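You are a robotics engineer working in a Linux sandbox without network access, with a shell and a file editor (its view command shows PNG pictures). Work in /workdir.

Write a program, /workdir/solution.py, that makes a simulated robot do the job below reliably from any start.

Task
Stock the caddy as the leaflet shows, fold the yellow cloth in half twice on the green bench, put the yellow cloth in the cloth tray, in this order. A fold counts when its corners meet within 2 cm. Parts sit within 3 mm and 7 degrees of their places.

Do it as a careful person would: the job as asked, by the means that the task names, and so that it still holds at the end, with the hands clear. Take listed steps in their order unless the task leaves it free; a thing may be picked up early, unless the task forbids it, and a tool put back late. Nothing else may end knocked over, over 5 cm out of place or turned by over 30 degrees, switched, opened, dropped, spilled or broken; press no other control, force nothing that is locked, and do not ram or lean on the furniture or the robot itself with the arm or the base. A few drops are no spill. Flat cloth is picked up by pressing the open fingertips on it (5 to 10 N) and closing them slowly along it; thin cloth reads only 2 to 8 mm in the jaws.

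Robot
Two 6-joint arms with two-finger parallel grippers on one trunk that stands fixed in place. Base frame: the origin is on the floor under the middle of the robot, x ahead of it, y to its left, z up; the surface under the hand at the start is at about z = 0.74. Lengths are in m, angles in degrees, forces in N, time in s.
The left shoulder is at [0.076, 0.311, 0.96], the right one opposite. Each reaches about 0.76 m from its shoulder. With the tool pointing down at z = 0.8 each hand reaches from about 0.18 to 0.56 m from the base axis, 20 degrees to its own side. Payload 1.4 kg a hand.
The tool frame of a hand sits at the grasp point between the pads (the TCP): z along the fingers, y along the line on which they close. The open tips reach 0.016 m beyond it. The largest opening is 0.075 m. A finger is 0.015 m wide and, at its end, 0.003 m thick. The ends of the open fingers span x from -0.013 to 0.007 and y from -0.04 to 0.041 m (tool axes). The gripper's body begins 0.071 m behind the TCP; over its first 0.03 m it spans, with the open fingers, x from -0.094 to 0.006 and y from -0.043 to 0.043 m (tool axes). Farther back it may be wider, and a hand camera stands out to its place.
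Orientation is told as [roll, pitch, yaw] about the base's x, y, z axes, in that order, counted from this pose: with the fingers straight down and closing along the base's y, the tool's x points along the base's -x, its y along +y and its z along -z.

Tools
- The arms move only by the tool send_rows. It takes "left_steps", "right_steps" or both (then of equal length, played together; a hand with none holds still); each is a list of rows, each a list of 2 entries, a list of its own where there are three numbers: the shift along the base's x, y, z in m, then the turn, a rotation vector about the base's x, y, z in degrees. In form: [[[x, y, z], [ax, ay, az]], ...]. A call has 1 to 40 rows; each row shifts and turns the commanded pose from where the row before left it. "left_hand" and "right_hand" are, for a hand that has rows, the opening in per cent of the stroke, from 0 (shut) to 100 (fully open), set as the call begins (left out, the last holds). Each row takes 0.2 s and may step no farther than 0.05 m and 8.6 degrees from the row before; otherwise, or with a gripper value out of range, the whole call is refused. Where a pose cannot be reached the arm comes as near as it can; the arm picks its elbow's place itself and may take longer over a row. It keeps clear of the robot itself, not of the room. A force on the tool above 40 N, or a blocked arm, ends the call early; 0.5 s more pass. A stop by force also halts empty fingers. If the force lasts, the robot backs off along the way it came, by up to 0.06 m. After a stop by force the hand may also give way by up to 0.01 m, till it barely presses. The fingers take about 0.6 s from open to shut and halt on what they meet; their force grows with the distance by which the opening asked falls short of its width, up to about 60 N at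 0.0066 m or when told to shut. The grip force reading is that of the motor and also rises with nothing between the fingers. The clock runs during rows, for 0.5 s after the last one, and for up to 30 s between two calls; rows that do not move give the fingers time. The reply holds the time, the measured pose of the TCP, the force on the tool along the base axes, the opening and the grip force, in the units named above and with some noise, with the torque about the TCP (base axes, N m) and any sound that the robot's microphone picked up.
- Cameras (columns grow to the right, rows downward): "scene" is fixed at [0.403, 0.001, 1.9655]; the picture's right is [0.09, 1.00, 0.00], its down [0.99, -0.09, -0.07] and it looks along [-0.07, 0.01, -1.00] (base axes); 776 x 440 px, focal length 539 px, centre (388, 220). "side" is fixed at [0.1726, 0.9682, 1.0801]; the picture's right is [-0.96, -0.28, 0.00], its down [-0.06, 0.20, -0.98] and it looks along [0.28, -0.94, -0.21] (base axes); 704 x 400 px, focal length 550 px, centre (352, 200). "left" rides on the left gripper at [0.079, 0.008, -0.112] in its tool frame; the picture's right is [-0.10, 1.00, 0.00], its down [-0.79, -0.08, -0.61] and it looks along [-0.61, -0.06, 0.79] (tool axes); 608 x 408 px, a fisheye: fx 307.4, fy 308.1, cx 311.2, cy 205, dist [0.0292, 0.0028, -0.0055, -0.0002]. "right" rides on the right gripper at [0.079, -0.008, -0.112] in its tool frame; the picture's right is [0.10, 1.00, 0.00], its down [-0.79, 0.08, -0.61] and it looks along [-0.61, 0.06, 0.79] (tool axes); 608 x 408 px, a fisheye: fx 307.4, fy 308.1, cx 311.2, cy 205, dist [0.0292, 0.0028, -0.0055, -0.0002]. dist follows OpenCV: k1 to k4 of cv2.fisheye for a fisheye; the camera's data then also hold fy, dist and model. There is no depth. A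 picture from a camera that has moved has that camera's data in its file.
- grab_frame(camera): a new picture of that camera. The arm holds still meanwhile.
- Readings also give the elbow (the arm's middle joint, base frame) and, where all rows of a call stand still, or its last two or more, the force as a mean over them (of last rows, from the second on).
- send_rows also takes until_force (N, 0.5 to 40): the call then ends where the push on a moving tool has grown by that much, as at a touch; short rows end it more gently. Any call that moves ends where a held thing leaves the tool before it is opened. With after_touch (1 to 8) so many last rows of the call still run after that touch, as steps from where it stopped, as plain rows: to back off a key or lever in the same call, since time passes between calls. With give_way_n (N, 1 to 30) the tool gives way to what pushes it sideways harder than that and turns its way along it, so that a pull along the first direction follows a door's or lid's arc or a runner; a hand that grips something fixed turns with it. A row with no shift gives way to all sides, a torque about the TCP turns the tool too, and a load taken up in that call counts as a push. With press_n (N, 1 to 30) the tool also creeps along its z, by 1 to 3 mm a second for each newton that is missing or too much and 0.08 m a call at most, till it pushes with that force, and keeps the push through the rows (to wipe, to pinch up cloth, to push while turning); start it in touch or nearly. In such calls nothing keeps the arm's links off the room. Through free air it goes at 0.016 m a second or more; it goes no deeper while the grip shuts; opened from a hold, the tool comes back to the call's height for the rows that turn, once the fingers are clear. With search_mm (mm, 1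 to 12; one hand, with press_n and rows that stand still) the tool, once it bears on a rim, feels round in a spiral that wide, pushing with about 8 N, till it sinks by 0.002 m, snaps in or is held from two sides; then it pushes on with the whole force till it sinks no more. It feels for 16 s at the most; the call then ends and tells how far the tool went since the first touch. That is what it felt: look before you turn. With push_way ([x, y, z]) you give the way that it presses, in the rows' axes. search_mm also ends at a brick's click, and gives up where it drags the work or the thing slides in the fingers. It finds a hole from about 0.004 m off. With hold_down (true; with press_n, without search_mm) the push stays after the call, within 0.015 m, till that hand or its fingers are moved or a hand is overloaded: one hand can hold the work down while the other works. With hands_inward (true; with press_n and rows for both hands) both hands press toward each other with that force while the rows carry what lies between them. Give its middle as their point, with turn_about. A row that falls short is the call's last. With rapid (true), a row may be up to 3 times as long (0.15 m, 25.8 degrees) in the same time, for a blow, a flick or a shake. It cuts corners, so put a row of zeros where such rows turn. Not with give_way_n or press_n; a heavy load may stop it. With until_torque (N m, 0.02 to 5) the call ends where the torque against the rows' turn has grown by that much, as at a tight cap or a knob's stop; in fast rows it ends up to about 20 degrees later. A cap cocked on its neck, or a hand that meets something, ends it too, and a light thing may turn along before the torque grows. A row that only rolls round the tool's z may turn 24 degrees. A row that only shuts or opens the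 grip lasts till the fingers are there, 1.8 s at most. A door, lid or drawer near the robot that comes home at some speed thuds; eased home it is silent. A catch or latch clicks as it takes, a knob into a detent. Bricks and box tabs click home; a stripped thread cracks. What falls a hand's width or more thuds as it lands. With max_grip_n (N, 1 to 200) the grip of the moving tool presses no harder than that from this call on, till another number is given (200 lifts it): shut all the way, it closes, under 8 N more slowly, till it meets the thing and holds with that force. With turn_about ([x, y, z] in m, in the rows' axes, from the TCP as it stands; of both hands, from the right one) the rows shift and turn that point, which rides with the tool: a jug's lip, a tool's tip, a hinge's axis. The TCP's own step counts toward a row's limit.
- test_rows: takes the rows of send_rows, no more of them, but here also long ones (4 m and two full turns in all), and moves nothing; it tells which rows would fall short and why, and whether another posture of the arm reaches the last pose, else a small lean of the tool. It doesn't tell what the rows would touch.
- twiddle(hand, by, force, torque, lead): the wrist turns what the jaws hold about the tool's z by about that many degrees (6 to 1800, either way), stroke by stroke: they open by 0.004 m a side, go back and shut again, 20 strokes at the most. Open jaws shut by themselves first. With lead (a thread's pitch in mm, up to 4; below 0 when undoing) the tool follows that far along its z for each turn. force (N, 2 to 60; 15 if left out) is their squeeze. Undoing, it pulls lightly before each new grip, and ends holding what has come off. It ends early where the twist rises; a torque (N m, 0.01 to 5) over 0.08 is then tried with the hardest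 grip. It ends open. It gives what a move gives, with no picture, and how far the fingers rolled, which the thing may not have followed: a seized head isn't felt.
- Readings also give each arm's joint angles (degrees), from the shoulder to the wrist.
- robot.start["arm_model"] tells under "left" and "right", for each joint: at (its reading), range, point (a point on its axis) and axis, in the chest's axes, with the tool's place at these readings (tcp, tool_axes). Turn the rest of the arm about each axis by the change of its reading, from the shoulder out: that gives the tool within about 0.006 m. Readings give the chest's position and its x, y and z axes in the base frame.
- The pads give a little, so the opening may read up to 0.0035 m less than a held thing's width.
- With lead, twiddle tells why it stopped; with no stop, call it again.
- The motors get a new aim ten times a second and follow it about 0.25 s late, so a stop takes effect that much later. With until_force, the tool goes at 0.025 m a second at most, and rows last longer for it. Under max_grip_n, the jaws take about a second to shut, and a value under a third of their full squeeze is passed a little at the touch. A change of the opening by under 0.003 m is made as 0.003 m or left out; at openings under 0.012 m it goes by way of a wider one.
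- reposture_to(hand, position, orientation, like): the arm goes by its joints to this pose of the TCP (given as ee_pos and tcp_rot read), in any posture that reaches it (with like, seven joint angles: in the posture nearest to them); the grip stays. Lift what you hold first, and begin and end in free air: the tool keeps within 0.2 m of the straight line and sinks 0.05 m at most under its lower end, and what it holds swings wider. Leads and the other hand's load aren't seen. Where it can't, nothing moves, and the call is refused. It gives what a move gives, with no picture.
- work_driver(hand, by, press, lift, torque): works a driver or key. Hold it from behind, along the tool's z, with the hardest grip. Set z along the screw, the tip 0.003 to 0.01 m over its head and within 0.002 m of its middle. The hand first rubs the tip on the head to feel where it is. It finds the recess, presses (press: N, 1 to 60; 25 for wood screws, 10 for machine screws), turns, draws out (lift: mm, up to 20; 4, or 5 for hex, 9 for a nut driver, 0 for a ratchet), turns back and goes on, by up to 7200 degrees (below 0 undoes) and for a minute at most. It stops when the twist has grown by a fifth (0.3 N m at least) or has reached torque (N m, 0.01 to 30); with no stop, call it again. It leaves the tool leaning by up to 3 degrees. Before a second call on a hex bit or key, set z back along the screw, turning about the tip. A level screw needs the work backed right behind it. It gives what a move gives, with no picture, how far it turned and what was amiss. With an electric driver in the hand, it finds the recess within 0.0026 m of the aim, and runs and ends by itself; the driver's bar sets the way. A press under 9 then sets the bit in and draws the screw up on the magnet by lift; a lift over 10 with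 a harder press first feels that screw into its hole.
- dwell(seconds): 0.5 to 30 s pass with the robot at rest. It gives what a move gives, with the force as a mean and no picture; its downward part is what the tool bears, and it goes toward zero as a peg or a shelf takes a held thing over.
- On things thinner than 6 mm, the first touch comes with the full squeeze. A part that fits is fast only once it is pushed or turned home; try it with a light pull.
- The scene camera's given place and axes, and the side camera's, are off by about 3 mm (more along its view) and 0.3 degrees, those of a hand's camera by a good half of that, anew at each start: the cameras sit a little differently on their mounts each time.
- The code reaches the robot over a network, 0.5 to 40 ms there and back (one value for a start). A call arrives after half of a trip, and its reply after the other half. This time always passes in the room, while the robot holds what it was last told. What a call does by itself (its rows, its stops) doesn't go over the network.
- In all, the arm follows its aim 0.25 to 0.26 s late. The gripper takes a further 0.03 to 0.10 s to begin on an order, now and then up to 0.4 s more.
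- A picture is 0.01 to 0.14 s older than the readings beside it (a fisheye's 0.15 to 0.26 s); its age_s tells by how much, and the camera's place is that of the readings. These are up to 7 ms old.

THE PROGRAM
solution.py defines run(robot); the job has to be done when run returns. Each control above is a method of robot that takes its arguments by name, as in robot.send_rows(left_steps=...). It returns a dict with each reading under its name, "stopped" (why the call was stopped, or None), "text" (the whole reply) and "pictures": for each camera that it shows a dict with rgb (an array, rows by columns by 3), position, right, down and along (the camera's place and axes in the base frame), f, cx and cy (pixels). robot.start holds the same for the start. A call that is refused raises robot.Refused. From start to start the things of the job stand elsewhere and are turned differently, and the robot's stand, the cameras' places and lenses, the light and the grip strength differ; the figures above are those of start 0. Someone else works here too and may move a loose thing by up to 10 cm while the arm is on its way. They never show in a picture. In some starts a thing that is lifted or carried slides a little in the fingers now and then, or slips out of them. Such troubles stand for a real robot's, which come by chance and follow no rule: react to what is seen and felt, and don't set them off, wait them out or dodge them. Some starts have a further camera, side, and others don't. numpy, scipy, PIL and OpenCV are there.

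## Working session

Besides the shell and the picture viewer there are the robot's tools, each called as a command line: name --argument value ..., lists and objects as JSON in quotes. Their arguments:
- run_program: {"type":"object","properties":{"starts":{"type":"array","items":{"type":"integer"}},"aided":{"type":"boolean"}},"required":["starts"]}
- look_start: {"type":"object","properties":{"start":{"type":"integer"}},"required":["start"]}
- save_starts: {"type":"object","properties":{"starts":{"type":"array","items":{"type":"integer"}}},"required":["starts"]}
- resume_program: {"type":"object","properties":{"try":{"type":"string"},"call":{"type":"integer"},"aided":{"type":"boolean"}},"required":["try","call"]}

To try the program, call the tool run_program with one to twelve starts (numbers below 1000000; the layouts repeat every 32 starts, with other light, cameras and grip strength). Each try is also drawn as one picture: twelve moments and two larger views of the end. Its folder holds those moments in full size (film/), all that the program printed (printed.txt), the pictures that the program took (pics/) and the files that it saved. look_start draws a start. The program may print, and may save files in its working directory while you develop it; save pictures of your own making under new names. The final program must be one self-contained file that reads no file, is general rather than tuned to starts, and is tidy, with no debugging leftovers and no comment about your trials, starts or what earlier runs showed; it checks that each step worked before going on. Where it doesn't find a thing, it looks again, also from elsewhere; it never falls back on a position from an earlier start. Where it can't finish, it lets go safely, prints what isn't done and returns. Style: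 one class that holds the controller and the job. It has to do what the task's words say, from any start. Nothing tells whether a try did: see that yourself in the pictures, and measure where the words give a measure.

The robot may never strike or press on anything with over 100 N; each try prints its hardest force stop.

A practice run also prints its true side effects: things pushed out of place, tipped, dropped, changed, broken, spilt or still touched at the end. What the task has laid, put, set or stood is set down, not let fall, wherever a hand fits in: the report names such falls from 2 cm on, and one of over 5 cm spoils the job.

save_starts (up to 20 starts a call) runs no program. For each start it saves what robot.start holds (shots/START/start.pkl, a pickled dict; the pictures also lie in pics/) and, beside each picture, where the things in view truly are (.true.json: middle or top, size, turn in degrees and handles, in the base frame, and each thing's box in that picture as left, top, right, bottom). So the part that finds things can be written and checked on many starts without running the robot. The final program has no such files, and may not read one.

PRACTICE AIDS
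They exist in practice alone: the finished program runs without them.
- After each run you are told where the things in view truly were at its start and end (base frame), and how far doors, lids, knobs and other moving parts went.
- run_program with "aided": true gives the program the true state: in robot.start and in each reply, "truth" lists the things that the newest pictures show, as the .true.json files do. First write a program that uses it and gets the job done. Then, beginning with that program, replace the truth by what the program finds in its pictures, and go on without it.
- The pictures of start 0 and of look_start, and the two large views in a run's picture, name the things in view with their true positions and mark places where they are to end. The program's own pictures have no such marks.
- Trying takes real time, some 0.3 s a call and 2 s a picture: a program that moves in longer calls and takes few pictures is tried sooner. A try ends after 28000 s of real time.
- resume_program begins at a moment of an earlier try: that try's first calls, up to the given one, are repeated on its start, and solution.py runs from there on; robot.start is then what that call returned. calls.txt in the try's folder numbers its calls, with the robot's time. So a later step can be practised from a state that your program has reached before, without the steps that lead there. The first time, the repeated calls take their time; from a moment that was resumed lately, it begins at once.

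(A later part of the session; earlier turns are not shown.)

```bash
cd /workdir; ls; ls src dev; wc -l src/*.py; grep -h TRIAL runs/023_start*/log.txt
```

```text
__pycache__
dev
pics
runs
shots
solution.py
src
start0
v
dev:
V0.pkl
V1.pkl
akin.py
an7.pkl
an7.py
an7b.py
armarm.py
armfit.py
armfit2.py
ba.py
col.py
cv.py
dbg.py
e1.py
e2.py
e3.py
e_cloth_21.txt
e_cloth_flip.txt
e_cloth_mid.txt
e_cloth_old.txt
e_cloth_z.txt
expbase.py
geo.py
kin.py
lay.py
main.py
mk.py
mk21.py
models0.py
mont.py
ov.py
ovm.py
pv.py
show.py
sm.sh
t1.py
t_cl.py
t_cplan.py
t_det.py
t_far.py
t_map.py
t_plan.py
tones.pkl
tones.py
tones2.py
tones3.py
v_.py
var.py
vis0.py
x1.py
x2.py
x3.py
x4.py
x5.py
yawchk.py

src:
a_geometry.py
b_vision.py
build.sh
c_core.py
d_caddy.py
e_cloth.py
  396 src/a_geometry.py
  315 src/b_vision.py
  341 src/c_core.py
  275 src/d_caddy.py
  268 src/e_cloth.py
 1595 total
[66 135] TRIAL 60 N r in 70 tilt 0 w 45 gap 8 lean 4 f 14 g 25 pl 0 soft 8.4 firm 8.4 top 98 bot 94 BOTH
[86 169] TRIAL 78 N l in 70 tilt 0 w 60 gap 6 lean 6 f 7 g 7 pl 20 soft 16.1 firm 3.8 top 95 bot 88 BOTH
[104 202] TRIAL 98 again r in 45 tilt 0 w 55 gap 8 lean 6 f 14 g 25 pl 0 soft 4.9 firm 3.8 top 96 bot 92 BOTH
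[122 234] TRIAL 116 again l in 45 tilt 10 w 40 gap -12 lean 1 f 14 g 25 pl 0 soft 7.3 firm 7.3 top 104 bot 74 BOTH
[65 134] TRIAL 59 N r in 70 tilt 0 w 65 gap 8 lean 4.5 f 7 g 7 pl 0 soft 10.0 firm 2.6 top 109 bot 103 BOTH
[83 164] TRIAL 77 N l in 70 tilt 0 w 40 gap -12 lean 1 f 14 g 25 pl 0 soft 2.4 firm 2.0 top 82 bot 1 one
[103 197] TRIAL 95 again r in 45 tilt 0 w 45 gap 6 lean 8 f 10 g 25 pl 15 soft 6.1 firm 6.1 top 85 bot 78 BOTH
[121 230] TRIAL 115 again l in 45 tilt 0 w 45 gap 8 lean 7 f 7 g 7 pl 0 soft 13.4 firm 2.2 top 87 bot 86 BOTH
[66 126] TRIAL 60 N r in 70 tilt 0 w 55 gap 8 lean 6 f 14 g 25 pl 0 soft 3.6 firm 3.0 top 119 bot 100 BOTH
[86 158] TRIAL 78 N l in 70 tilt 0 w 45 gap 6 lean 8 f 10 g 25 pl 15 soft 3.0 firm 2.6 top 109 bot 86 BOTH
[106 193] TRIAL 98 again r in 45 tilt 0 w 60 gap 6 lean 6 f 7 g 7 pl 20 soft 10.6 firm 4.0 top 102 bot 95 BOTH
[124 225] TRIAL 118 again l in 45 tilt 0 w 45 gap 8 lean 4 f 7 g 7 pl 0 soft 11.9 firm 5.0 top 95 bot 72 BOTH
[68 125] TRIAL 60 N r in 70 tilt 0 w 60 gap 6 lean 6 f 7 g 7 pl 20 soft 18.0 firm 3.6 top 113 bot 88 BOTH
[86 155] TRIAL 80 N l in 70 tilt 0 w 45 gap 8 lean 4 f 14 g 25 pl 0 soft 3.2 firm 2.8 top 109 bot 96 BOTH
[104 186] TRIAL 98 again r in 45 tilt 0 w 45 gap 8 lean 4 f 7 g 7 pl 0 soft 9.6 firm 3.2 top 92 bot 89 BOTH
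[122 218] TRIAL 116 again l in 45 tilt 0 w 65 gap 8 lean 4.5 f 7 g 7 pl 0 soft 13.2 firm 7.8 top 128 bot 90 BOTH
[65 119] TRIAL 59 N r in 70 tilt 0 w 40 gap -12 lean 1 f 14 g 25 pl 0 soft 2.3 firm 2.1 top 71 bot 1 one
[83 151] TRIAL 77 N l in 70 tilt 0 w 65 gap 8 lean 4.5 f 7 g 7 pl 0 soft 11.5 firm 6.3 top 98 bot 83 BOTH
[101 182] TRIAL 95 again r in 45 tilt 0 w 45 gap 8 lean 7 f 7 g 7 pl 0 soft 20.4 firm 1.9 top 102 bot 1 one
[121 213] TRIAL 113 again l in 45 tilt 0 w 45 gap 6 lean 8 f 10 g 25 pl 15 soft 6.3 firm 5.3 top 93 bot 85 BOTH
[26 48] TRIAL 22 pre r in 70 tilt 20 w 45 gap 8 lean 2.5 f 7 g 7 pl 0 soft 7.0 firm 2.3 -
[45 82] TRIAL 41 pre l in 70 tilt 20 w 45 gap 8 lean 2.5 f 7 g 7 pl 0 soft 2.6 firm 2.6 -
[105 185] TRIAL 99 P r in 70 tilt 0 w 45 gap 8 lean 7 f 7 g 7 pl 0 soft 2.9 firm 2.9 top 80 bot 70 BOTH
[123 216] TRIAL 117 P l in 70 tilt 0 w 45 gap 8 lean 7 f 7 g 7 pl 0 soft 16.8 firm 2.9 top 99 bot 98 BOTH
[141 248] TRIAL 135 again r in 45 tilt 0 w 55 gap 8 lean 6 f 14 g 25 pl 0 soft 12.2 firm 10.4 top 100 bot 93 BOTH
[159 284] TRIAL 153 again l in 45 tilt 0 w 55 gap 8 lean 6 f 14 g 25 pl 0 soft 12.2 firm 10.1 top 107 bot 89 BOTH
[26 49] TRIAL 22 pre r in 70 tilt 30 w 45 gap 8 lean 2.5 f 7 g 7 pl 0 soft 2.6 firm 2.1 -
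[45 84] TRIAL 41 pre l in 70 tilt 20 w 45 gap 8 lean 2.5 f 7 g 7 pl 0 soft 3.9 firm 2.1 -
[106 198] TRIAL 100 P r in 70 tilt 0 w 45 gap 8 lean 4 f 7 g 7 pl 0 soft 3.1 firm 2.3 top 112 bot 99 BOTH
[124 230] TRIAL 118 P l in 70 tilt 0 w 45 gap 8 lean 4 f 7 g 7 pl 0 soft 4.4 firm 4.4 top 100 bot 82 BOTH
[142 261] TRIAL 136 again r in 45 tilt 0 w 45 gap 8 lean 4 f 14 g 25 pl 0 soft 3.4 firm 2.9 top 91 bot 90 BOTH
[160 292] TRIAL 154 again l in 45 tilt 0 w 45 gap 8 lean 4 f 14 g 25 pl 0 soft 3.4 firm 2.9 top 101 bot 84 BOTH
[26 52] TRIAL 22 pre r in 70 tilt 40 w 45 gap 8 lean 2.5 f 7 g 7 pl 0 soft 2.7 firm 2.1 -
[92 187] TRIAL 86 P r in 70 tilt 0 w 45 gap 8 lean 4 f 7 g 7 pl 0 soft 11.7 firm 4.3 top 92 bot 81 BOTH
[110 219] TRIAL 104 P l in 70 tilt 0 w 45 gap 8 lean 4 f 14 g 25 pl 0 soft 4.0 firm 3.5 top 97 bot 94 BOTH
[130 254] TRIAL 122 again r in 45 tilt 0 w 60 gap 6 lean 6 f 7 g 7 pl 20 soft 11.4 firm 4.2 top 88 bot 78 BOTH
[150 290] TRIAL 142 again l in 45 tilt 10 w 60 gap 6 lean 6 f 7 g 7 pl 20 soft 4.2 firm 3.4 top 81 bot 77 BOTH
[67 135] TRIAL 59 N r in 70 tilt 0 w 45 gap 6 lean 8 f 10 g 25 pl 15 soft 3.2 firm 2.7 top 105 bot 83 BOTH
[85 168] TRIAL 79 N l in 70 tilt 0 w 55 gap 8 lean 6 f 14 g 25 pl 0 soft 10.9 firm 4.0 top 115 bot 88 BOTH
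[103 200] TRIAL 97 again r in 45 tilt 0 w 45 gap 8 lean 4 f 14 g 25 pl 0 soft 9.7 firm 3.2 top 97 bot 101 BOTH
[123 236] TRIAL 115 again l in 45 tilt 10 w 60 gap 6 lean 6 f 7 g 7 pl 20 soft 5.3 firm 2.9 top 128 bot 92 BOTH
[65 124] TRIAL 59 N r in 70 tilt 0 w 45 gap 8 lean 7 f 7 g 7 pl 0 soft 19.6 firm 7.0 top 98 bot 81 BOTH
[83 155] TRIAL 77 N l in 70 tilt 0 w 45 gap 8 lean 4 f 7 g 7 pl 0 soft 15.0 firm 7.1 top 111 bot 97 BOTH
[101 187] TRIAL 95 again r in 45 tilt 0 w 65 gap 8 lean 4.5 f 7 g 7 pl 0 soft 13.3 firm 9.2 top 85 bot 1 one
[119 218] TRIAL 113 again l in 45 tilt 0 w 45 gap 8 lean 4 f 14 g 25 pl 0 soft 3.2 firm 2.7 top 112 bot 84 BOTH
[26 46] TRIAL 22 pre r in 70 tilt 10 w 45 gap 8 lean 2.5 f 7 g 7 pl 0 soft 2.9 firm 2.2 -
[45 80] TRIAL 41 pre l in 70 tilt 10 w 45 gap 8 lean 2.5 f 7 g 7 pl 0 soft 2.9 firm 2.2 -
[106 189] TRIAL 100 P r in 70 tilt 0 w 45 gap 8 lean 4 f 14 g 25 pl 0 soft 6.1 firm 5.0 top 100 bot 84 BOTH
[124 220] TRIAL 118 P l in 70 tilt 0 w 45 gap 8 lean 4 f 14 g 25 pl 0 soft 3.2 firm 2.9 top 104 bot 80 BOTH
[142 249] TRIAL 136 again r in 45 tilt 0 w 40 gap -12 lean 1 f 14 g 25 pl 0 soft 2.5 firm 2.5 top 75 bot 1 one
[160 284] TRIAL 154 again l in 45 tilt 0 w 40 gap -12 lean 1 f 14 g 25 pl 0 soft 5.0 firm 4.3 top 97 bot 75 BOTH
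[65 123] TRIAL 59 N r in 70 tilt 0 w 45 gap 8 lean 4 f 7 g 7 pl 0 soft 7.6 firm 7.6 top 113 bot 85 BOTH
[83 154] TRIAL 77 N l in 70 tilt 0 w 45 gap 8 lean 7 f 7 g 7 pl 0 soft 20.2 firm 6.2 top 100 bot 92 BOTH
[103 187] TRIAL 95 again r in 45 tilt 0 w 60 gap 6 lean 6 f 7 g 7 pl 20 soft 7.1 firm 7.1 top 110 bot 102 BOTH
[121 218] TRIAL 115 again l in 45 tilt 0 w 55 gap 8 lean 6 f 14 g 25 pl 0 soft 3.7 firm 3.2 top 117 bot 83 BOTH
```

```bash
cd /workdir; cat src/a_geometry.py; cat src/build.sh
```

```text
"""Stock the caddy, fold the yellow cloth in half twice and lay it in the cloth tray.

The things are found by their colours and located by fitting their edges in the pictures.
One Kalman filter holds their places together with the errors of the arms and cameras, so
every picture also calibrates the arm that took it. Lengths are in m and angles in radians,
except in the tables of shapes, which are in mm.
"""
import itertools
from types import SimpleNamespace as Bag

import cv2
import numpy as np
from numpy.linalg import inv, norm
from scipy.spatial import cKDTree
from scipy.spatial.transform import Rotation

MM = 0.001
DEG = np.pi / 180
TABLE = 0.74
CELL = 4 * MM
UP = np.array([0.0, 0.0, 1.0])
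HANDS = ("left", "right")


# ---------------------------------------------------------------- poses

def rot_x(angle):
    c, s = np.cos(angle), np.sin(angle)
    return np.array([[1, 0, 0], [0, c, -s], [0, s, c]])


def rot_y(angle):
    c, s = np.cos(angle), np.sin(angle)
    return np.array([[c, 0, s], [0, 1, 0], [-s, 0, c]])


def rot_z(angle):
    c, s = np.cos(angle), np.sin(angle)
    return np.array([[c, -s, 0], [s, c, 0], [0, 0, 1]])


def turn(vector):
    return cv2.Rodrigues(np.asarray(vector, float))[0]


def turn_vector(matrix):
    return Rotation.from_matrix(matrix).as_rotvec()


def pose(position=(0, 0, 0), rotation=np.eye(3)):
    frame = np.eye(4)
    frame[:3, :3], frame[:3, 3] = rotation, position
    return frame


def apply(frame, points):
    return np.asarray(points) @ frame[:3, :3].T + frame[:3, 3]


def shifted(frame, shift):
    return pose(shift) @ frame


def nudge(twist):
    return pose(twist[:3], turn(twist[3:]))


def difference(start, end):
    """The twist, in the axes of start, that nudges start onto end."""
    step = inv(start) @ end
    return np.r_[step[:3, 3], turn_vector(step[:3, :3])]


def blend(start, end, share):
    return start @ nudge(share * difference(start, end))


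def unit(vector):
    return vector / np.maximum(norm(vector, axis=-1, keepdims=True), 1e-9)


def bearing(vector):
    return np.arctan2(vector[1], vector[0])


def heading_vector(angle):
    return np.array([np.cos(angle), np.sin(angle), 0.0])


def wrap(angle, period=2 * np.pi):
    return (angle + period / 2) % period - period / 2


def lattice(*axes):
    return np.stack(np.meshgrid(*axes, indexing="ij"), -1).reshape(-1, len(axes))


# ---------------------------------------------------------------- the arms

SHOULDER = {"left": np.array([0.06, 0.3, 0.96]), "right": np.array([0.06, -0.3, 0.96])}
SHOULDER_LINK, UPPER_ARM, FOREARM, WRIST_LINK = 0.02, 0.264, (0.245, 0.06), 0.0739
WRIST_TO_TCP = np.array([0.044, 0.0, 0.1663])
FINGERS_DOWN = np.diag([-1.0, 1.0, -1.0])
JOINT_LOW = np.array([-140, -80, -66, -84, -84, -114]) * DEG
JOINT_HIGH = np.array([140, 114, 82, 84, 84, 114]) * DEG
JOINT_LAG = np.array([0.25, 0.65, 0.45, 0.45, 0.35, 0.3]) * DEG
JOINT_STIFFNESS = np.array([80.0, 80.0, 80.0, 10.0, 10.0, 10.0])
STROKE = 0.075
FINGER_TIP = 0.016


def chain(hand, q):
    """The tool's pose, and each joint's axis and a point on it."""
    base = rot_z(q[0])
    pitch = base @ rot_y(q[1] + q[2] + q[3])
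    shoulder = SHOULDER[hand] + SHOULDER_LINK * base[:, 0]
    elbow = shoulder + UPPER_ARM * (base @ rot_y(q[1]))[:, 2]
    knuckle = elbow + base @ rot_y(q[1] + q[2]) @ (FOREARM[0], 0, FOREARM[1])
    wrist = knuckle + WRIST_LINK * pitch[:, 0]
    rotation = pitch @ rot_z(q[4]) @ rot_x(q[5]) @ rot_y(np.pi / 2)
    axes = [UP, base[:, 1], base[:, 1], base[:, 1], pitch[:, 2], rotation[:, 2]]
    points = [SHOULDER[hand], shoulder, elbow, knuckle, wrist, wrist]
    return pose(wrist + rotation @ WRIST_TO_TCP, rotation), np.array(axes), np.array(points)


def forward(hand, q):
    return chain(hand, q)[0]


def levers(hand, q, point):
    """How a point that rides with the tool moves with each joint, one row a joint."""
    tool, axes, points = chain(hand, q)
    return np.cross(axes, apply(tool, point) - points)


def inverse(hand, tool):
    """The joint angles for a pose; out of reach, those of a pose near it with a joint at its limit."""
    wrist = apply(tool, -WRIST_TO_TCP) - SHOULDER[hand]
    azimuth = bearing(wrist)
    r = rot_z(-azimuth) @ tool[:3, :3] @ rot_y(-np.pi / 2)
    pitch = np.arctan2(-r[2, 0], r[0, 0])
    out = norm(wrist[:2]) - SHOULDER_LINK - WRIST_LINK * np.cos(pitch)
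    up = wrist[2] + WRIST_LINK * np.sin(pitch)
    fore, crook = np.hypot(*FOREARM), np.arctan2(*FOREARM)
    bend = np.arccos(np.clip((out ** 2 + up ** 2 - UPPER_ARM ** 2 - fore ** 2) / (2 * UPPER_ARM * fore), -1, 1))
    elbow = np.clip(bend - crook, JOINT_LOW[2], JOINT_HIGH[2])
    shoulder = np.arctan2(out, up) - np.arctan2(fore * np.sin(elbow + crook), UPPER_ARM + fore * np.cos(elbow + crook))
    return np.clip([azimuth, shoulder, elbow, wrap(pitch - shoulder - elbow), np.arcsin(np.clip(r[1, 0], -1, 1)),
                    np.arctan2(-r[1, 2], r[1, 1])], JOINT_LOW, JOINT_HIGH)


def joint_margin(q):
    return min((q - JOINT_LOW).min(), (JOINT_HIGH - q).min())


def leaning(heading, tilt):
    """The tool's axes with the fingers leaning from straight down toward a heading."""
    return rot_z(heading) @ rot_y(-tilt) @ FINGERS_DOWN


def read_tool(reply, hand):
    angles = Rotation.from_euler("xyz", reply[hand + "_tcp_rot"], degrees=True)
    return pose(reply[hand + "_ee_pos"], angles.as_matrix() @ FINGERS_DOWN)


def row_between(start, end):
    return np.array([end[:3, 3] - start[:3, 3], turn_vector(end[:3, :3] @ start[:3, :3].T) / DEG])


def straight(hand, start, end, count=None):
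    """Joint angles along the straight way between two poses."""
    count = count or int(norm(end[:3, 3] - start[:3, 3]) / 0.03) + 1
    return [inverse(hand, blend(start, end, k / count)) for k in range(1, count + 1)]


# The gripper in its tool frame, in mm: a finger as (z, back edge, thickness), the rest as boxes.
FINGER = np.array([[-66, -97, 25], [-55, -97, 25], [-45, -78, 23], [-30, -52, 17], [-10, -35, 9], [16, -13, 3]])
FINGER_FRONT = 7
HAND_BOXES = np.array([[[-97, -50, -108], [7, 50, -64]],
                       [[-80, -36, -215], [-8, 36, -108]],
                       [[7, -19, -135], [91, 19, -100]]])
HAND_CAMERA = np.array([0.079, 0.0, -0.112])


def hand_distance(points, opening):
    """Distance from the gripper of points given in its tool frame."""
    points = points / MM
    x, y, z = points[..., 0], abs(points[..., 1]) - opening / MM / 2, points[..., 2]
    back, thickness = (np.interp(z, FINGER[:, 0], FINGER[:, k]) for k in (1, 2))
    gaps = [np.stack([np.maximum(0.75 * (back - x), x - FINGER_FRONT), np.maximum(-y, y - thickness),
                      np.maximum(FINGER[0, 0] - z, z - FINGER[-1, 0])], -1)]
    gaps += [np.maximum(low - points, points - high) for low, high in HAND_BOXES]
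    gaps = np.array(gaps)
    return (norm(np.maximum(gaps, 0), axis=-1) + np.minimum(gaps.max(-1), 0)).min(0) * MM


def body_margin(hand, tool):
    """How far the hand's camera and fingers stay outside the zone round the robot's own body."""
    margins = []
    for point, keep_off in ((apply(tool, HAND_CAMERA), 0.0), (tool[:3, 3], -0.02)):
        margins += [max(point[0] - 0.195, point[2] - 0.935) - keep_off,
                    norm(point[:2] - SHOULDER[hand][:2]) - 0.115, norm(point[:2]) - 0.17]
    return min(margins)


def hand_hulls(opening):
    """Corners of convex pieces that together cover the gripper, in its tool frame."""
    hulls = [lattice(*box.T) for box in HAND_BOXES]
    for side, k in itertools.product((-1, 1), range(len(FINGER) - 1)):
        hulls.append(np.array([[x, side * (opening / MM / 2 + y), z] for z, back, thickness in FINGER[k:k + 2]
                               for x in (back, FINGER_FRONT) for y in (0, thickness)]))
    return [hull * MM for hull in hulls]


HAND_CORNERS = np.concatenate(hand_hulls(0.05))


def strain_of(hand, tool, opening, obstacles):
    """How awkward a pose of a hand is; infinite if it is out of reach or too tight."""
    heights = apply(tool, HAND_CORNERS)[:, 2] - TABLE
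    if heights.min() < 2 * MM or body_margin(hand, tool) < 0:
        return np.inf
    q = inverse(hand, tool)
    margin = min(joint_margin(q), joint_margin(inverse(hand, shifted(tool, 0.04 * UP))))
    if margin < 1.5 * DEG:
        return np.inf
    near = obstacles[norm(obstacles - tool[:3, 3], axis=1) < 0.2]
    room = min(hand_distance(apply(inv(tool), near), opening).min(initial=1), heights[:8 * len(HAND_BOXES)].min())
    if room < MM:
        return np.inf
    sight = np.linspace(apply(tool, HAND_CAMERA), tool[:3, 3] - 0.03 * UP, 12)[:-2]
    blocked = norm(near[:, None] - sight, axis=2).min(initial=1) < 12 * MM
    return (10 * MM / room) ** 2 + (8 * DEG / margin) ** 2 + blocked + norm(q[4:]) ** 2 / 2


def arm_hulls(hand, q, opening):
    """Corners of convex pieces that together cover an arm, in the base frame."""
    tool, _, joints = chain(hand, q)
    cube = lattice(*[(-0.04, 0.04)] * 3) @ rot_z(q[0]).T
    return ([apply(tool, hull) for hull in hand_hulls(opening)]
            + [np.r_[start + cube, end + cube] for start, end in zip(joints[1:4], joints[2:5])])


# ---------------------------------------------------------------- the things

def solid(profile, at=(0, 0), half=None, bore=None, marks=None):
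    """An upright solid from its (radius, height) profile: round, or a box grown by the radius.

    marks lists the profile's corners that show as lines even where they are not on the outline.
    """
    return Bag(profile=np.array(profile) * MM, at=np.array(at) * MM, marks=marks,
               half=None if half is None else np.array(half) * MM, bore=None if bore is None else bore * MM)


def distance(shape, points):
    """Roughly the signed distance of points from a shape, which is a list of solids."""
    nearest = np.full(points.shape[:-1], np.inf)
    for part in shape:
        x, y, z = points[..., 0] - part.at[0], points[..., 1] - part.at[1], points[..., 2]
        r = np.hypot(x, y) if part.half is None else np.maximum(abs(x) - part.half[0], abs(y) - part.half[1])
        side = r - np.interp(z, part.profile[:, 1], part.profile[:, 0])
        if part.bore is not None:
            side = np.maximum(side, part.bore - r)
        ends = np.maximum(part.profile[0, 1] - z, z - part.profile[-1, 1])
        nearest = np.minimum(nearest, np.maximum(side, ends))
    return nearest


def midpoints(start, end, step):
    count = max(1, round(norm(end - start) / step))
    return start + (np.arange(count)[:, None] + 0.5) / count * (end - start)


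def loop(part, radius, height, step):
    """Points round a solid at one height, and the level directions that point out of it."""
    if part.half is None:
        count = max(4, round(2 * np.pi * radius / step))
        angles = 2 * np.pi * np.arange(count) / count
        out = np.c_[np.cos(angles), np.sin(angles)]
        points = radius * out
    else:
        corners = np.array([[1, 1], [-1, 1], [-1, -1], [1, -1]]) * (part.half + radius)
        sides = [midpoints(corners[k - 1], corners[k], step) for k in range(4)]
        out = np.repeat([[1, 0], [0, 1], [-1, 0], [0, -1]], [len(side) for side in sides], 0)
        points = np.concatenate(sides)
    return np.c_[points + part.at, np.full(len(points), height)], np.c_[out, np.zeros(len(out))]


def skin(shape, step):
    """Evenly spread points on a shape's outside, and their normals."""
    points, normals = [], []
    for part in shape:
        inner = part.bore if part.bore is not None else 0.0 if part.half is None else -part.half.min()
        outline = np.r_[part.profile, [[inner, part.profile[-1, 1]]]]
        for start, end in zip(outline, outline[1:]):
            outward, upward = unit(end - start)[::-1] * (1, -1)
            for radius, height in midpoints(start, end, step):
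                ring, out = loop(part, radius, height, step)
                points.append(ring)
                normals.append(outward * out + upward * UP)
    points, normals = np.concatenate(points), np.concatenate(normals)
    bare = distance(shape, points + 0.5 * MM * normals) > 0
    return points[bare], normals[bare]


def edges(shape, eye, step):
    """Points on the creases, marks and outlines of a shape as seen from eye, and their directions."""
    points, directions = [], []

    def add_line(start, end):
        points.append(midpoints(start, end, step))
        directions.append(np.tile(unit(end - start), (len(points[-1]), 1)))

    for part in shape:
        low, high = part.profile[0, 1], part.profile[-1, 1]
        toward = eye[:2] - part.at
        slopes = np.diff(np.r_[[[0, low]], part.profile, [[0, high]]], axis=0)
        bores = [] if part.bore is None else [(part.bore, low), (part.bore, high)]
        for k, (radius, height) in enumerate([*part.profile, *bores]):
            ring, out = loop(part, radius, height, step)
            if part.marks is not None and k not in part.marks:
                before, after = (rise * (out[:, :2] @ toward - radius) - run * (eye[2] - height)
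                                 for run, rise in slopes[k:k + 2])
                ring, out = ring[before * after < 0], out[before * after < 0]
            points.append(ring)
            directions.append(np.cross(UP, out))
        for (r0, z0), (r1, z1) in zip(part.profile, part.profile[1:]):
            if part.half is not None:
                for sign in lattice((-1, 1), (-1, 1)):
                    add_line(np.r_[part.at + sign * (part.half + r0), z0], np.r_[part.at + sign * (part.half + r1), z1])
            elif z1 - z0 > MM:
                cosine = (r0 + (r1 - r0) * (eye[2] - z0) / (z1 - z0)) / max(norm(toward), 1e-9)
                for side in (-1, 1) if abs(cosine) < 1 else ():
                    out = heading_vector(bearing(toward) + side * np.arccos(cosine))
                    add_line(np.r_[part.at, z0] + r0 * out, np.r_[part.at, z1] + r1 * out)
    return np.concatenate(points), np.concatenate(directions)


def hidden(points, eye, bodies):
    """Which points lie behind any of the bodies, each a (kind, pose), as seen from eye."""
    rays = unit(eye - points)
    steps = np.r_[np.arange(1.2, 40, 1.2), np.arange(40, 200, 3)] * MM
    covered = np.zeros(len(points), bool)
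    for kind, frame in bodies:
        offset = apply(frame, kind.middle) - points
        passing = norm(offset - rays * np.maximum((offset * rays).sum(1, keepdims=True), 0), axis=1)
        near = np.flatnonzero((passing < kind.reach) & ~covered)
        probes = apply(inv(frame), points[near, None] + steps[:, None] * rays[near, None])
        covered[near] = (distance(kind.shape, probes.astype(np.float32)) < -0.25 * MM).any(1)
    return covered


def kind_of(shape, paint, step=5 * MM, squeeze=25, **more):
    """A kind of thing. paint lists (colour, lowest, highest) bands of its surface, the telling one first."""
    points, normals = skin(shape, step)
    low, high = points.min(0), points.max(0)
    bands = [(colour, (points[:, 2] >= start * MM) & (points[:, 2] <= end * MM)) for colour, start, end in paint]
    return Bag(shape=shape, points=points, normals=normals, bands=bands, middle=(low + high) / 2,
               reach=norm(high - low) / 2 + step, height=high[2], round=shape[0].half is None,
               half=np.maximum(high, -low)[:2], squeeze=squeeze, **more)


FLOOR, RIM, WALL = 10.5, 33.5, 3
ITEMS = {
    "tissue pack": kind_of(
        [solid([(0, 0), (0, 70)], half=(9.9, 25.9))],
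        [("blue", 0, 71)], socket=(60, 30), holds=(54, 60, 66)),
    "dropper bottle": kind_of(
        [solid([(14.2, 0), (15.8, 2), (15.8, 25), (15.8, 50.5), (8.3, 63.5)], marks=(2, 3)),
         solid([(9.6, 63.5), (9.6, 77.5)], marks=(0,)), solid([(4.9, 77.5), (4.9, 95)], marks=())],
        [("brown", 51, 63), ("murky", 0, 24), ("label", 26, 49), ("black", 64, 96)], socket=(0, 30), holds=(47, 52)),
    "air blower": kind_of(
        [solid([(18.5, 0), (21.3, 2.7), (21.3, 50.7), (18.7, 62.8), (7.8, 74.6)], marks=()),
         solid([(5.4, 74.6), (1.7, 115)], marks=(0,))],
        [("red", 0, 73)], squeeze=10, socket=(-66, 30), holds=(49, 54)),
    "finger cot jar": kind_of(
        [solid([(18.8, 0), (18.8, 49)], marks=()), solid([(19.8, 49), (19.8, 60)])],
        [("orange", 50, 61), ("label", 0, 48)], socket=(60, -34.3), holds=(50, 56)),
    "swab tube": kind_of(
        [solid([(10.8, 0), (10.8, 63)], marks=()), solid([(11.8, 63), (11.8, 78)])],
        [("green", 64, 79), ("label", 38, 60)], step=4 * MM, socket=(0, -34.3), holds=(67, 73)),
    "inspection torch": kind_of(
        [solid([(8.7, 0), (8.7, 53.6)], marks=()), solid([(10.5, 53.6), (10.5, 70)])],
        [("purple", 0, 52), ("white", 69.5, 71)], step=4 * MM, socket=(-66, -34.3), holds=(58, 65)),
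}
LEAFLET_STEPS = (("tissue pack", "dropper bottle", "air blower"), ("finger cot jar", "swab tube", "inspection torch"))
BORES = {"dropper bottle": 17.3, "air blower": 22.7, "finger cot jar": 20.2, "swab tube": 12.2, "inspection torch": 10.1}
CADDY = kind_of(
    [solid([(0, 0), (0, FLOOR)], half=(97.8, 63.6)),
     solid([(WALL, FLOOR), (WALL, RIM)], ITEMS["tissue pack"].socket, half=(11.2, 27.2), bore=0),
     *(solid([(bore + WALL, FLOOR), (bore + WALL, RIM)], ITEMS[name].socket, bore=bore) for name, bore in BORES.items())],
    [("grey", 0, 40)], step=9 * MM)
TRAY = kind_of(
    [solid([(0, 0), (0, 4)], half=(104, 104), marks=()), solid([(5, 0), (5, 22)], half=(104, 104), bore=0)],
    [("white", 0, 30)], step=16 * MM)
KINDS = {"caddy": CADDY, "tray": TRAY, **ITEMS}
#!/bin/bash
cd /workdir/src; cat a_*.py b_*.py $(ls c_*.py d_*.py e_*.py f_*.py 2>/dev/null) > ../dev/main.py
cat ../dev/main.py $(for f in "$@"; do echo ../dev/$f; done) > ../solution.py
```

```bash
cd /workdir; cat src/e_cloth.py
```

```text
    # ---- seeing the cloth
    # Its corners are numbered anticlockwise from the near right one, and edge k runs from corner k to the next.

    def corners(self, errors=None):
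        return self.cloth + (self.errors if errors is None else errors)[self.slot["cloth"]].reshape(4, 3)

    def place_cloth(self, corners, together, apart):
        """Starts afresh on corners that are about here, with the doubt about all together and about each."""
        slot, self.cloth = self.slot["cloth"], corners
        self.errors[slot] = self.doubt[slot] = self.doubt[:, slot] = 0
        self.doubt[slot, slot] = np.kron(together ** 2 + apart ** 2 * np.eye(4), np.diag([1, 1, 0]))

    def sight_cloth(self, near=range(4), roughness=MM):
        """Learns from the outline near some corners in the newest picture. Gives the (corner, edge) pairs seen."""
        def offsets(errors, rays):
            eye = self.eye(camera, errors)
            rays = rays @ eye[:3, :3].T
            points = eye[:3, 3] + rays * (TABLE + MM - eye[2, 3]) / rays[..., 2:]
            return apply(inv(self.edge_frame(self.corners(errors), edge, corner)), points)

        camera, seen = self.view.camera, set()
        mask_out(self.view, [apply(frame, lattice(*np.c_[-kind.half, kind.half], (0, kind.height))) for kind, frame in self.bodies()])
        patch = cloth_patch(self.view)
        if patch is None:
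            return seen
        rays, normals = apply(inv(self.view.pose), patch.rim[patch.free]), patch.normals[patch.free]
        for span, corner, way in itertools.product(((0.045, 0.09), (0.006, 0.045)), near, (1, -1)):
            edge = (corner - (way < 0)) % 4
            out, along, _ = offsets(self.errors, rays).T
            facing = normals @ self.edge_frame(self.corners(), edge, corner)[:3, 0] > 0.85
            piece = np.flatnonzero(facing & (way * along > span[0]) & (way * along < span[1]) & (abs(out) < 0.07))
            if len(piece) < 6:
                continue
            piece = piece[abs(out[piece] - np.sort(out[piece])[len(piece) // 2]) < 4 * MM]
            ray = rays[piece].mean(0)
            slope = self.sensitivity(lambda errors: pose(offsets(errors, ray)), camera, "cloth")[0]
            noise = roughness + 0.025 * abs(along[piece].mean()) + 0.5 * norm(ray) / self.view.focal[0]
            spread, miss = slope @ self.doubt @ slope + noise ** 2, offsets(self.errors, ray)[0]
            if len(piece) >= 6 and miss ** 2 < 16 * spread:
                gain = self.doubt @ slope / spread
                self.errors -= gain * miss
                self.doubt -= np.outer(gain, gain) * spread
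                seen.add((corner, edge))
        self.say("SIGHT", camera, sorted(seen), *[self.corners()[k, :2] * 1000 for k in near], "z %.1f" % (1000 * (self.eye(camera) - self.view.pose)[2, 3]))
        return seen

    def survey_cloth(self, roughness=MM):
        for _ in range(3):
            self.look_from_above()
            patch = cloth_patch(self.view)
            if patch is not None:
                self.place_cloth(corners_of(patch), 0, 0.02)
                self.sight_cloth(roughness=roughness)
                return self.corners()
        raise RuntimeError("the cloth is nowhere to be seen")

    # ---- handling the cloth
    # An edge's frame lies on the bench at one of that edge's corners, with its x pointing off the cloth.

    @staticmethod
    def edge_frame(corners, edge, corner):
        return pose(corners[corner], rot_z(bearing(corners[(edge + 1) % 4] - corners[edge]) - np.pi / 2))

    @staticmethod
    def edge_hold(edge, corner, inset, heading, tilt):
        """A hold on an edge, some way from one of its corners; its grasp is the tool's pose in the edge's frame."""
        way = 1 if corner == edge else -1
        grasp = pose((0, way * inset, 0), leaning(way * heading * DEG, tilt * DEG)) @ pose(-TIP)
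        return Bag(edge=edge, corner=corner, partner=(corner - way) % 4, way=way, grasp=grasp)

    def held_frame(self, hold, corners=None):
        return self.edge_frame(self.corners() if corners is None else corners, hold.edge, hold.corner)

    def partner_frame(self, hold, corners=None):
        return self.edge_frame(self.corners() if corners is None else corners, (hold.edge + 2) % 4, hold.partner)

    @staticmethod
    def course(edge, *stations):
        """Poses of the held edge through stations: how far in from a frame, how high, and how far rolled inward."""
        stations = np.array(stations, float)
        steps = [np.linspace(start, end, int(norm((end - start) * (1, 1, 0.003)) / 0.025) + 2)[1:]
                 for start, end in zip(stations, stations[1:])]
        return [edge @ pose((-inward, 0, height), rot_y(roll * DEG)) for inward, height, roll in np.concatenate([stations[:1], *steps])]

    def bench_cost(self):
        """A function that tells how badly the cloth would lie on a rectangle, given by a frame and its spans."""
        floor, things = room_map(self.overview, "bench", "yellow"), cKDTree(self.obstacles()[:, :2])

        def cost(frame, xs, ys):
            points = apply(frame, lattice(np.linspace(*xs, 9), np.linspace(*ys, 11), [0]))
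            room = min(floor(points).min() + 0.01, things.query(points[:, :2])[0].min())
            return (max(0.015 - room, 0) / 0.007) ** 2

        return cost

    @staticmethod
    def course_strain(hand, tools, obstacles):
        strain = 0
        for tool in tools:
            strain += strain_of(hand, shifted(tool, 6 * MM * UP), 0.03, obstacles) / len(tools)
            if strain == np.inf:
                break
        return strain

    def rise(self, hands, height=0.07):
        self.move({hand: shifted(self.frame(hand), height * UP) for hand in hands}, pace=0.02)

    def carry(self, tools, **options):
        """Moves the hands together through lists of poses."""
        self.follow({hand: [inverse(hand, tool) for tool in tools[hand]] for hand in tools}, **options)

    @staticmethod
    def astride(stage, opening=None):
        """The pose in which an edge is pinched: one fingertip at the edge, the other farther in."""
        wide = P["w"][stage]
        opening = opening or wide
        lean = min(np.arcsin(P["t"][stage] / opening), 14 * DEG)
        return pose((P["gap"][stage] - (wide - opening) / 2, 0, 0), rot_y(lean)) @ pose((-opening / 2, 0, 0))

    def pinch(self, holds, stage):
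        def goals(height, opening=None):
            return {hand: shifted(self.held_frame(hold) @ self.astride(stage, opening) @ hold.grasp, height * UP) for hand, hold in holds.items()}

        self.grip(dict.fromkeys(holds, P["w"][stage]))
        self.travel(goals(0.11))
        for height in (0.05, 0.02, None):
            for hand in holds:
                self.look(hand)
                self.sight_cloth(roughness=(1, 2.5, 3.5)[stage] * MM)
            if height:
                self.move(goals(height), pace=0.02)
        push = (-P["f"][stage] * UP, TIP)
        self.move(goals(0), pace=0.006, push=push, settle=2)
        self.cl("pressed", *holds)
        if P["steps"][stage]:
            for opening in np.arange(P["w"][stage] - 0.004, 0.0125, -0.004):
                self.move(goals(0, opening), push=push, settle=0, **{hand + "_hand": 100 * opening / STROKE for hand in holds})
        self.grip(dict.fromkeys(holds, 0), force=P["g"], rows=6 if P["steps"][stage] else 12)
        soft = {hand: self.arms[hand].gap for hand in holds}
        self.grip(dict.fromkeys(holds, 0))
        self.say("PINCH", *["%s soft %.1f firm %.1f %s" % (hand, soft[hand] * 1000, self.arms[hand].gap * 1000, self.arms[hand].force) for hand in holds])
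        self.cl("pinched", *holds)

    def release(self, ends, stage, holds):
        """Opens the fingers, and strokes the edge flat as they draw off it."""
        self.cl("laid", *ends)
        self.grip(dict.fromkeys(ends, P["rel"][stage]), rows=3)
        out, up, aside = P["sweep"][stage]
        self.move({hand: shifted(self.frame(hand), end[:3, :3] @ (out, -aside * holds[hand].way, up)) for hand, end in ends.items()}, pace=0.012)
        self.cl("swept", *ends)
        self.rise(ends, 0.04)

    @staticmethod
    def fold_stations(stage):
        roll, depth, low = P["roll"][stage], P["w"][stage] - P["gap"][stage] + P["d"][stage], P["low"][stage]
        return [[(0.175, 0.145, 0), (0.165, 0.115, 0.2 * roll), (0.13, 0.1, 0.5 * roll)][stage:],
                [(0.13, 0.1, 0.5 * roll), (depth + 0.045, 0.055, 0.8 * roll)],
                [(depth + 0.045, 0.055, 0.8 * roll), (depth + 0.012, low + 0.012, roll), (depth, low, roll)]]

    def fold_strain(self, hand, hold, corners, drawn, stage, obstacles):
        stations = self.fold_stations(stage)
        frames = [self.course(self.partner_frame(hold, drawn), station)[0] @ ABOUT for station in (stations[2][-1], stations[0][0])]
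        return self.course_strain(hand, [frame @ hold.grasp for frame in (self.held_frame(hold, corners) @ self.astride(stage), *frames)], obstacles)

    def fold(self, holds, stage, drawn=None):
        """Turns an edge over onto the opposite one, which is first drawn along to where the corners drawn lie."""
        self.pinch(holds, stage)
        (over, *down), tools = self.fold_stations(stage), {}
        grasps = {hand: shifted(hold.grasp, (0, -hold.way * P["stretch"] * (len(holds) - 1), 0)) for hand, hold in holds.items()}
        for hand, hold in holds.items():
            lift = self.course(self.held_frame(hold), (P["w"][stage] / 2 - P["gap"][stage] + 0.005, 0.018, 0), (0.045, 0.06, 0))
            top = [frame @ ABOUT for frame in self.course(self.partner_frame(hold, drawn), *over)]
            tools[hand] = [frame @ grasps[hand] for frame in lift + [blend(lift[-1], top[0], k / 8) for k in range(1, 8)] + top]
        self.carry(tools, pace=0.015)
        self.cl("lifted", *holds)
        self.place_cloth(self.corners() if drawn is None else drawn, 0.02, 0.008)
        for stations in down:
            for hand, hold in holds.items():
                self.look(hand)
                self.sight_cloth([(hold.edge + 2) % 4, (hold.edge + 3) % 4], (1, 2.5)[stage] * MM)
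            self.cl("apex")
            self.carry({hand: [frame @ ABOUT @ grasps[hand] for frame in self.course(self.partner_frame(hold), *stations)[1:]]
                        for hand, hold in holds.items()}, pace=0.015)
            self.loosen("cloth", np.diag([3 * MM, 3 * MM, 0] * 4) ** 2)
        ends = {hand: self.partner_frame(hold) for hand, hold in holds.items()}
        self.release(ends, stage, holds)
        if P["iron"] and stage == 0:
            self.grip(dict.fromkeys(holds, 0.014))
            def at(inward, height, **options):
                self.move({hand: ends[hand] @ pose((-inward, 0, height)) @ ABOUT @ hold.grasp for hand, hold in holds.items()}, pace=0.012, **options)
            for wait in (2, 28):
                at(0.055, 0.05), at(0.055, 0.009), at(P["iron"], 0.007), at(P["iron"], 0.004, push=(-4 * UP, TIP))
                self.robot.dwell(seconds=wait)
                self.cl("ironing", *holds)
                self.rise(holds, 0.05)
                self.cl("ironed", *holds)

    def fold_once(self):
        corners = self.survey_cloth()
        for hand in HANDS:
            for side in (0.25, -0.25):
                self.peer(hand, (corners[1] + corners[2] + corners.mean(0)) / 3, side)
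                self.sight_cloth()
            self.park(hand)
        corners, cost, obstacles, best, ends = self.corners(), self.bench_cost(), self.obstacles(), Bag(strain=np.inf), []
        near = self.edge_frame(corners, 3, 3) @ pose((0, SHEET / 2, 0)) @ ABOUT
        for drag, aside, share in itertools.product(np.arange(0, 0.3, 0.02), np.arange(-0.08, 0.09, 0.02), (0, 0.5, 1)):
            end = near @ pose((SHEET - drag, aside * min(drag / 0.15, 1), 0), rot_z(-share * min(drag / 0.15, 1) * bearing(near[:, 0])))
            ends.append((cost(end, (-0.17, 0.01), (-SHEET / 2, SHEET / 2)) + (norm(end[:2, 3] - (0.43, -0.07)) / 0.08) ** 2
                         + (bearing(end[:, 0]) / 0.25) ** 2 + (aside / 0.08) ** 2 + share ** 2 / 2, end))
        for strain, end in sorted(ends, key=lambda option: option[0])[:25]:
            drawn, holds = apply(end, SHEET * np.array([[-1, -0.5, 0], [0, -0.5, 0], [0, 0.5, 0], [-1, 0.5, 0]])), {}
            for hand, corner in zip(HANDS, (3, 0)):
                if strain < best.strain:
                    options = [self.edge_hold(3, corner, P["off"][0], 90, tilt) for tilt in np.maximum(8, 2 + 330 * P["off"][0]) + np.array([0, 6, 12])]
                    strains = [k / 2 + self.fold_strain(hand, hold, corners, drawn, 0, obstacles) for k, hold in enumerate(options)]
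                    strain, holds[hand] = strain + min(strains), options[np.argmin(strains)]
            if strain < best.strain:
                best = Bag(strain=strain, drawn=drawn, holds=holds)
        if best.strain == np.inf:
            raise RuntimeError("there is no room to fold the cloth")
        self.say("PLAN1 %.1f" % best.strain, best.drawn[1:3, :2].ravel() * 1000, [round(np.arccos(-h.grasp[2, 2]) / DEG) for h in best.holds.values()])
        self.fold(best.holds, 0, best.drawn)

    def fold_twice(self):
        corners, obstacles, best = self.survey_cloth(2.5 * MM), self.obstacles(), Bag(strain=np.inf)
        self.cl("FOLD1")
        for (edge, corner), hand, tilt in itertools.product(((2, 2), (0, 1)), HANDS, (0, 10, 20, 30, 40)):
            hold = self.edge_hold(edge, corner, P["off"][1], -90, tilt)
            strain = self.fold_strain(hand, hold, corners, corners, 1, obstacles) + (tilt / 20) ** 2 + 40 * (edge == 2) + (hand == "left")
            if strain < best.strain:
                best = Bag(strain=strain, hold=hold, hand=hand, tilt=tilt)
        if best.strain == np.inf:
            raise RuntimeError("there is no room to fold the cloth")
        self.say("PLAN2 %.1f" % best.strain, best.hand, best.hold.edge, best.tilt)
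        self.fold({best.hand: best.hold}, 1)

    def stow_cloth(self):
        corners, obstacles = self.survey_cloth(3.5 * MM), self.obstacles()
        self.cl("FOLD2")
        depth, best, high = P["w"][2] / 2 - P["gap"][2], Bag(strain=np.inf), P["high"]
        last = [(0.03, 0.035, 0), (0, P["low"][2], 0)]
        if high > 0.15:
            first, second = [(depth, 0.02, 0), (0.06, 0.11, 0), (0.12, high, 0)], [(0.145, high, 0), (0.145, 0.14, 0), (0.11, 0.095, 0), *last]
        else:
            first, second = [(depth, 0.02, 0), (depth, high, 0)], [(0.25, high, 0), (0.1, high, 0), *last]
        for quarter, tilt in itertools.product(range(4), (0, 10, 20, 30, 40)):
            hold = self.edge_hold(0, 1, norm(corners[1] - corners[0]) / 2, -90, tilt)
            start, tray = self.held_frame(hold), self.frame("tray") @ pose(4 * MM * UP, rot_z(quarter * np.pi / 2))
            end = tray @ pose((0.068, -hold.grasp[1, 3] + hold.grasp[1, :3] @ -TIP, 0))
            lift, down = self.course(start, *first), self.course(end, *second)
            strain = self.course_strain("right", [frame @ hold.grasp for frame in (start @ self.astride(2), lift[-1], down[0], down[-1])], obstacles) + (tilt / 20) ** 2
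            strain += norm(turn_vector(lift[-1][:3, :3].T @ down[0][:3, :3])) ** 2 * 3
            if strain < best.strain:
                best = Bag(strain=strain, end=end, hold=hold, lift=lift, down=down, info=(quarter, tilt), start=start)
        if best.strain == np.inf:
            raise RuntimeError("there is no way to the tray")
        self.say("PLAN3 %.1f" % best.strain, best.info)
        self.pinch({"right": best.hold}, 2)
        lift = [self.held_frame(best.hold) @ inv(best.start) @ frame @ best.hold.grasp for frame in best.lift]
        down = [frame @ best.hold.grasp for frame in best.down]
        self.carry({"right": lift}, pace=0.015)
        self.cl("lifted", "right")
        self.carry({"right": [blend(lift[-1], down[0], k / 10) for k in range(1, 11)]}, pace=0.02, settle=3)
        self.cl("over", "right")
        self.carry({"right": down}, pace=0.015)
        self.release({"right": best.end}, 2, {"right": best.hold})
```

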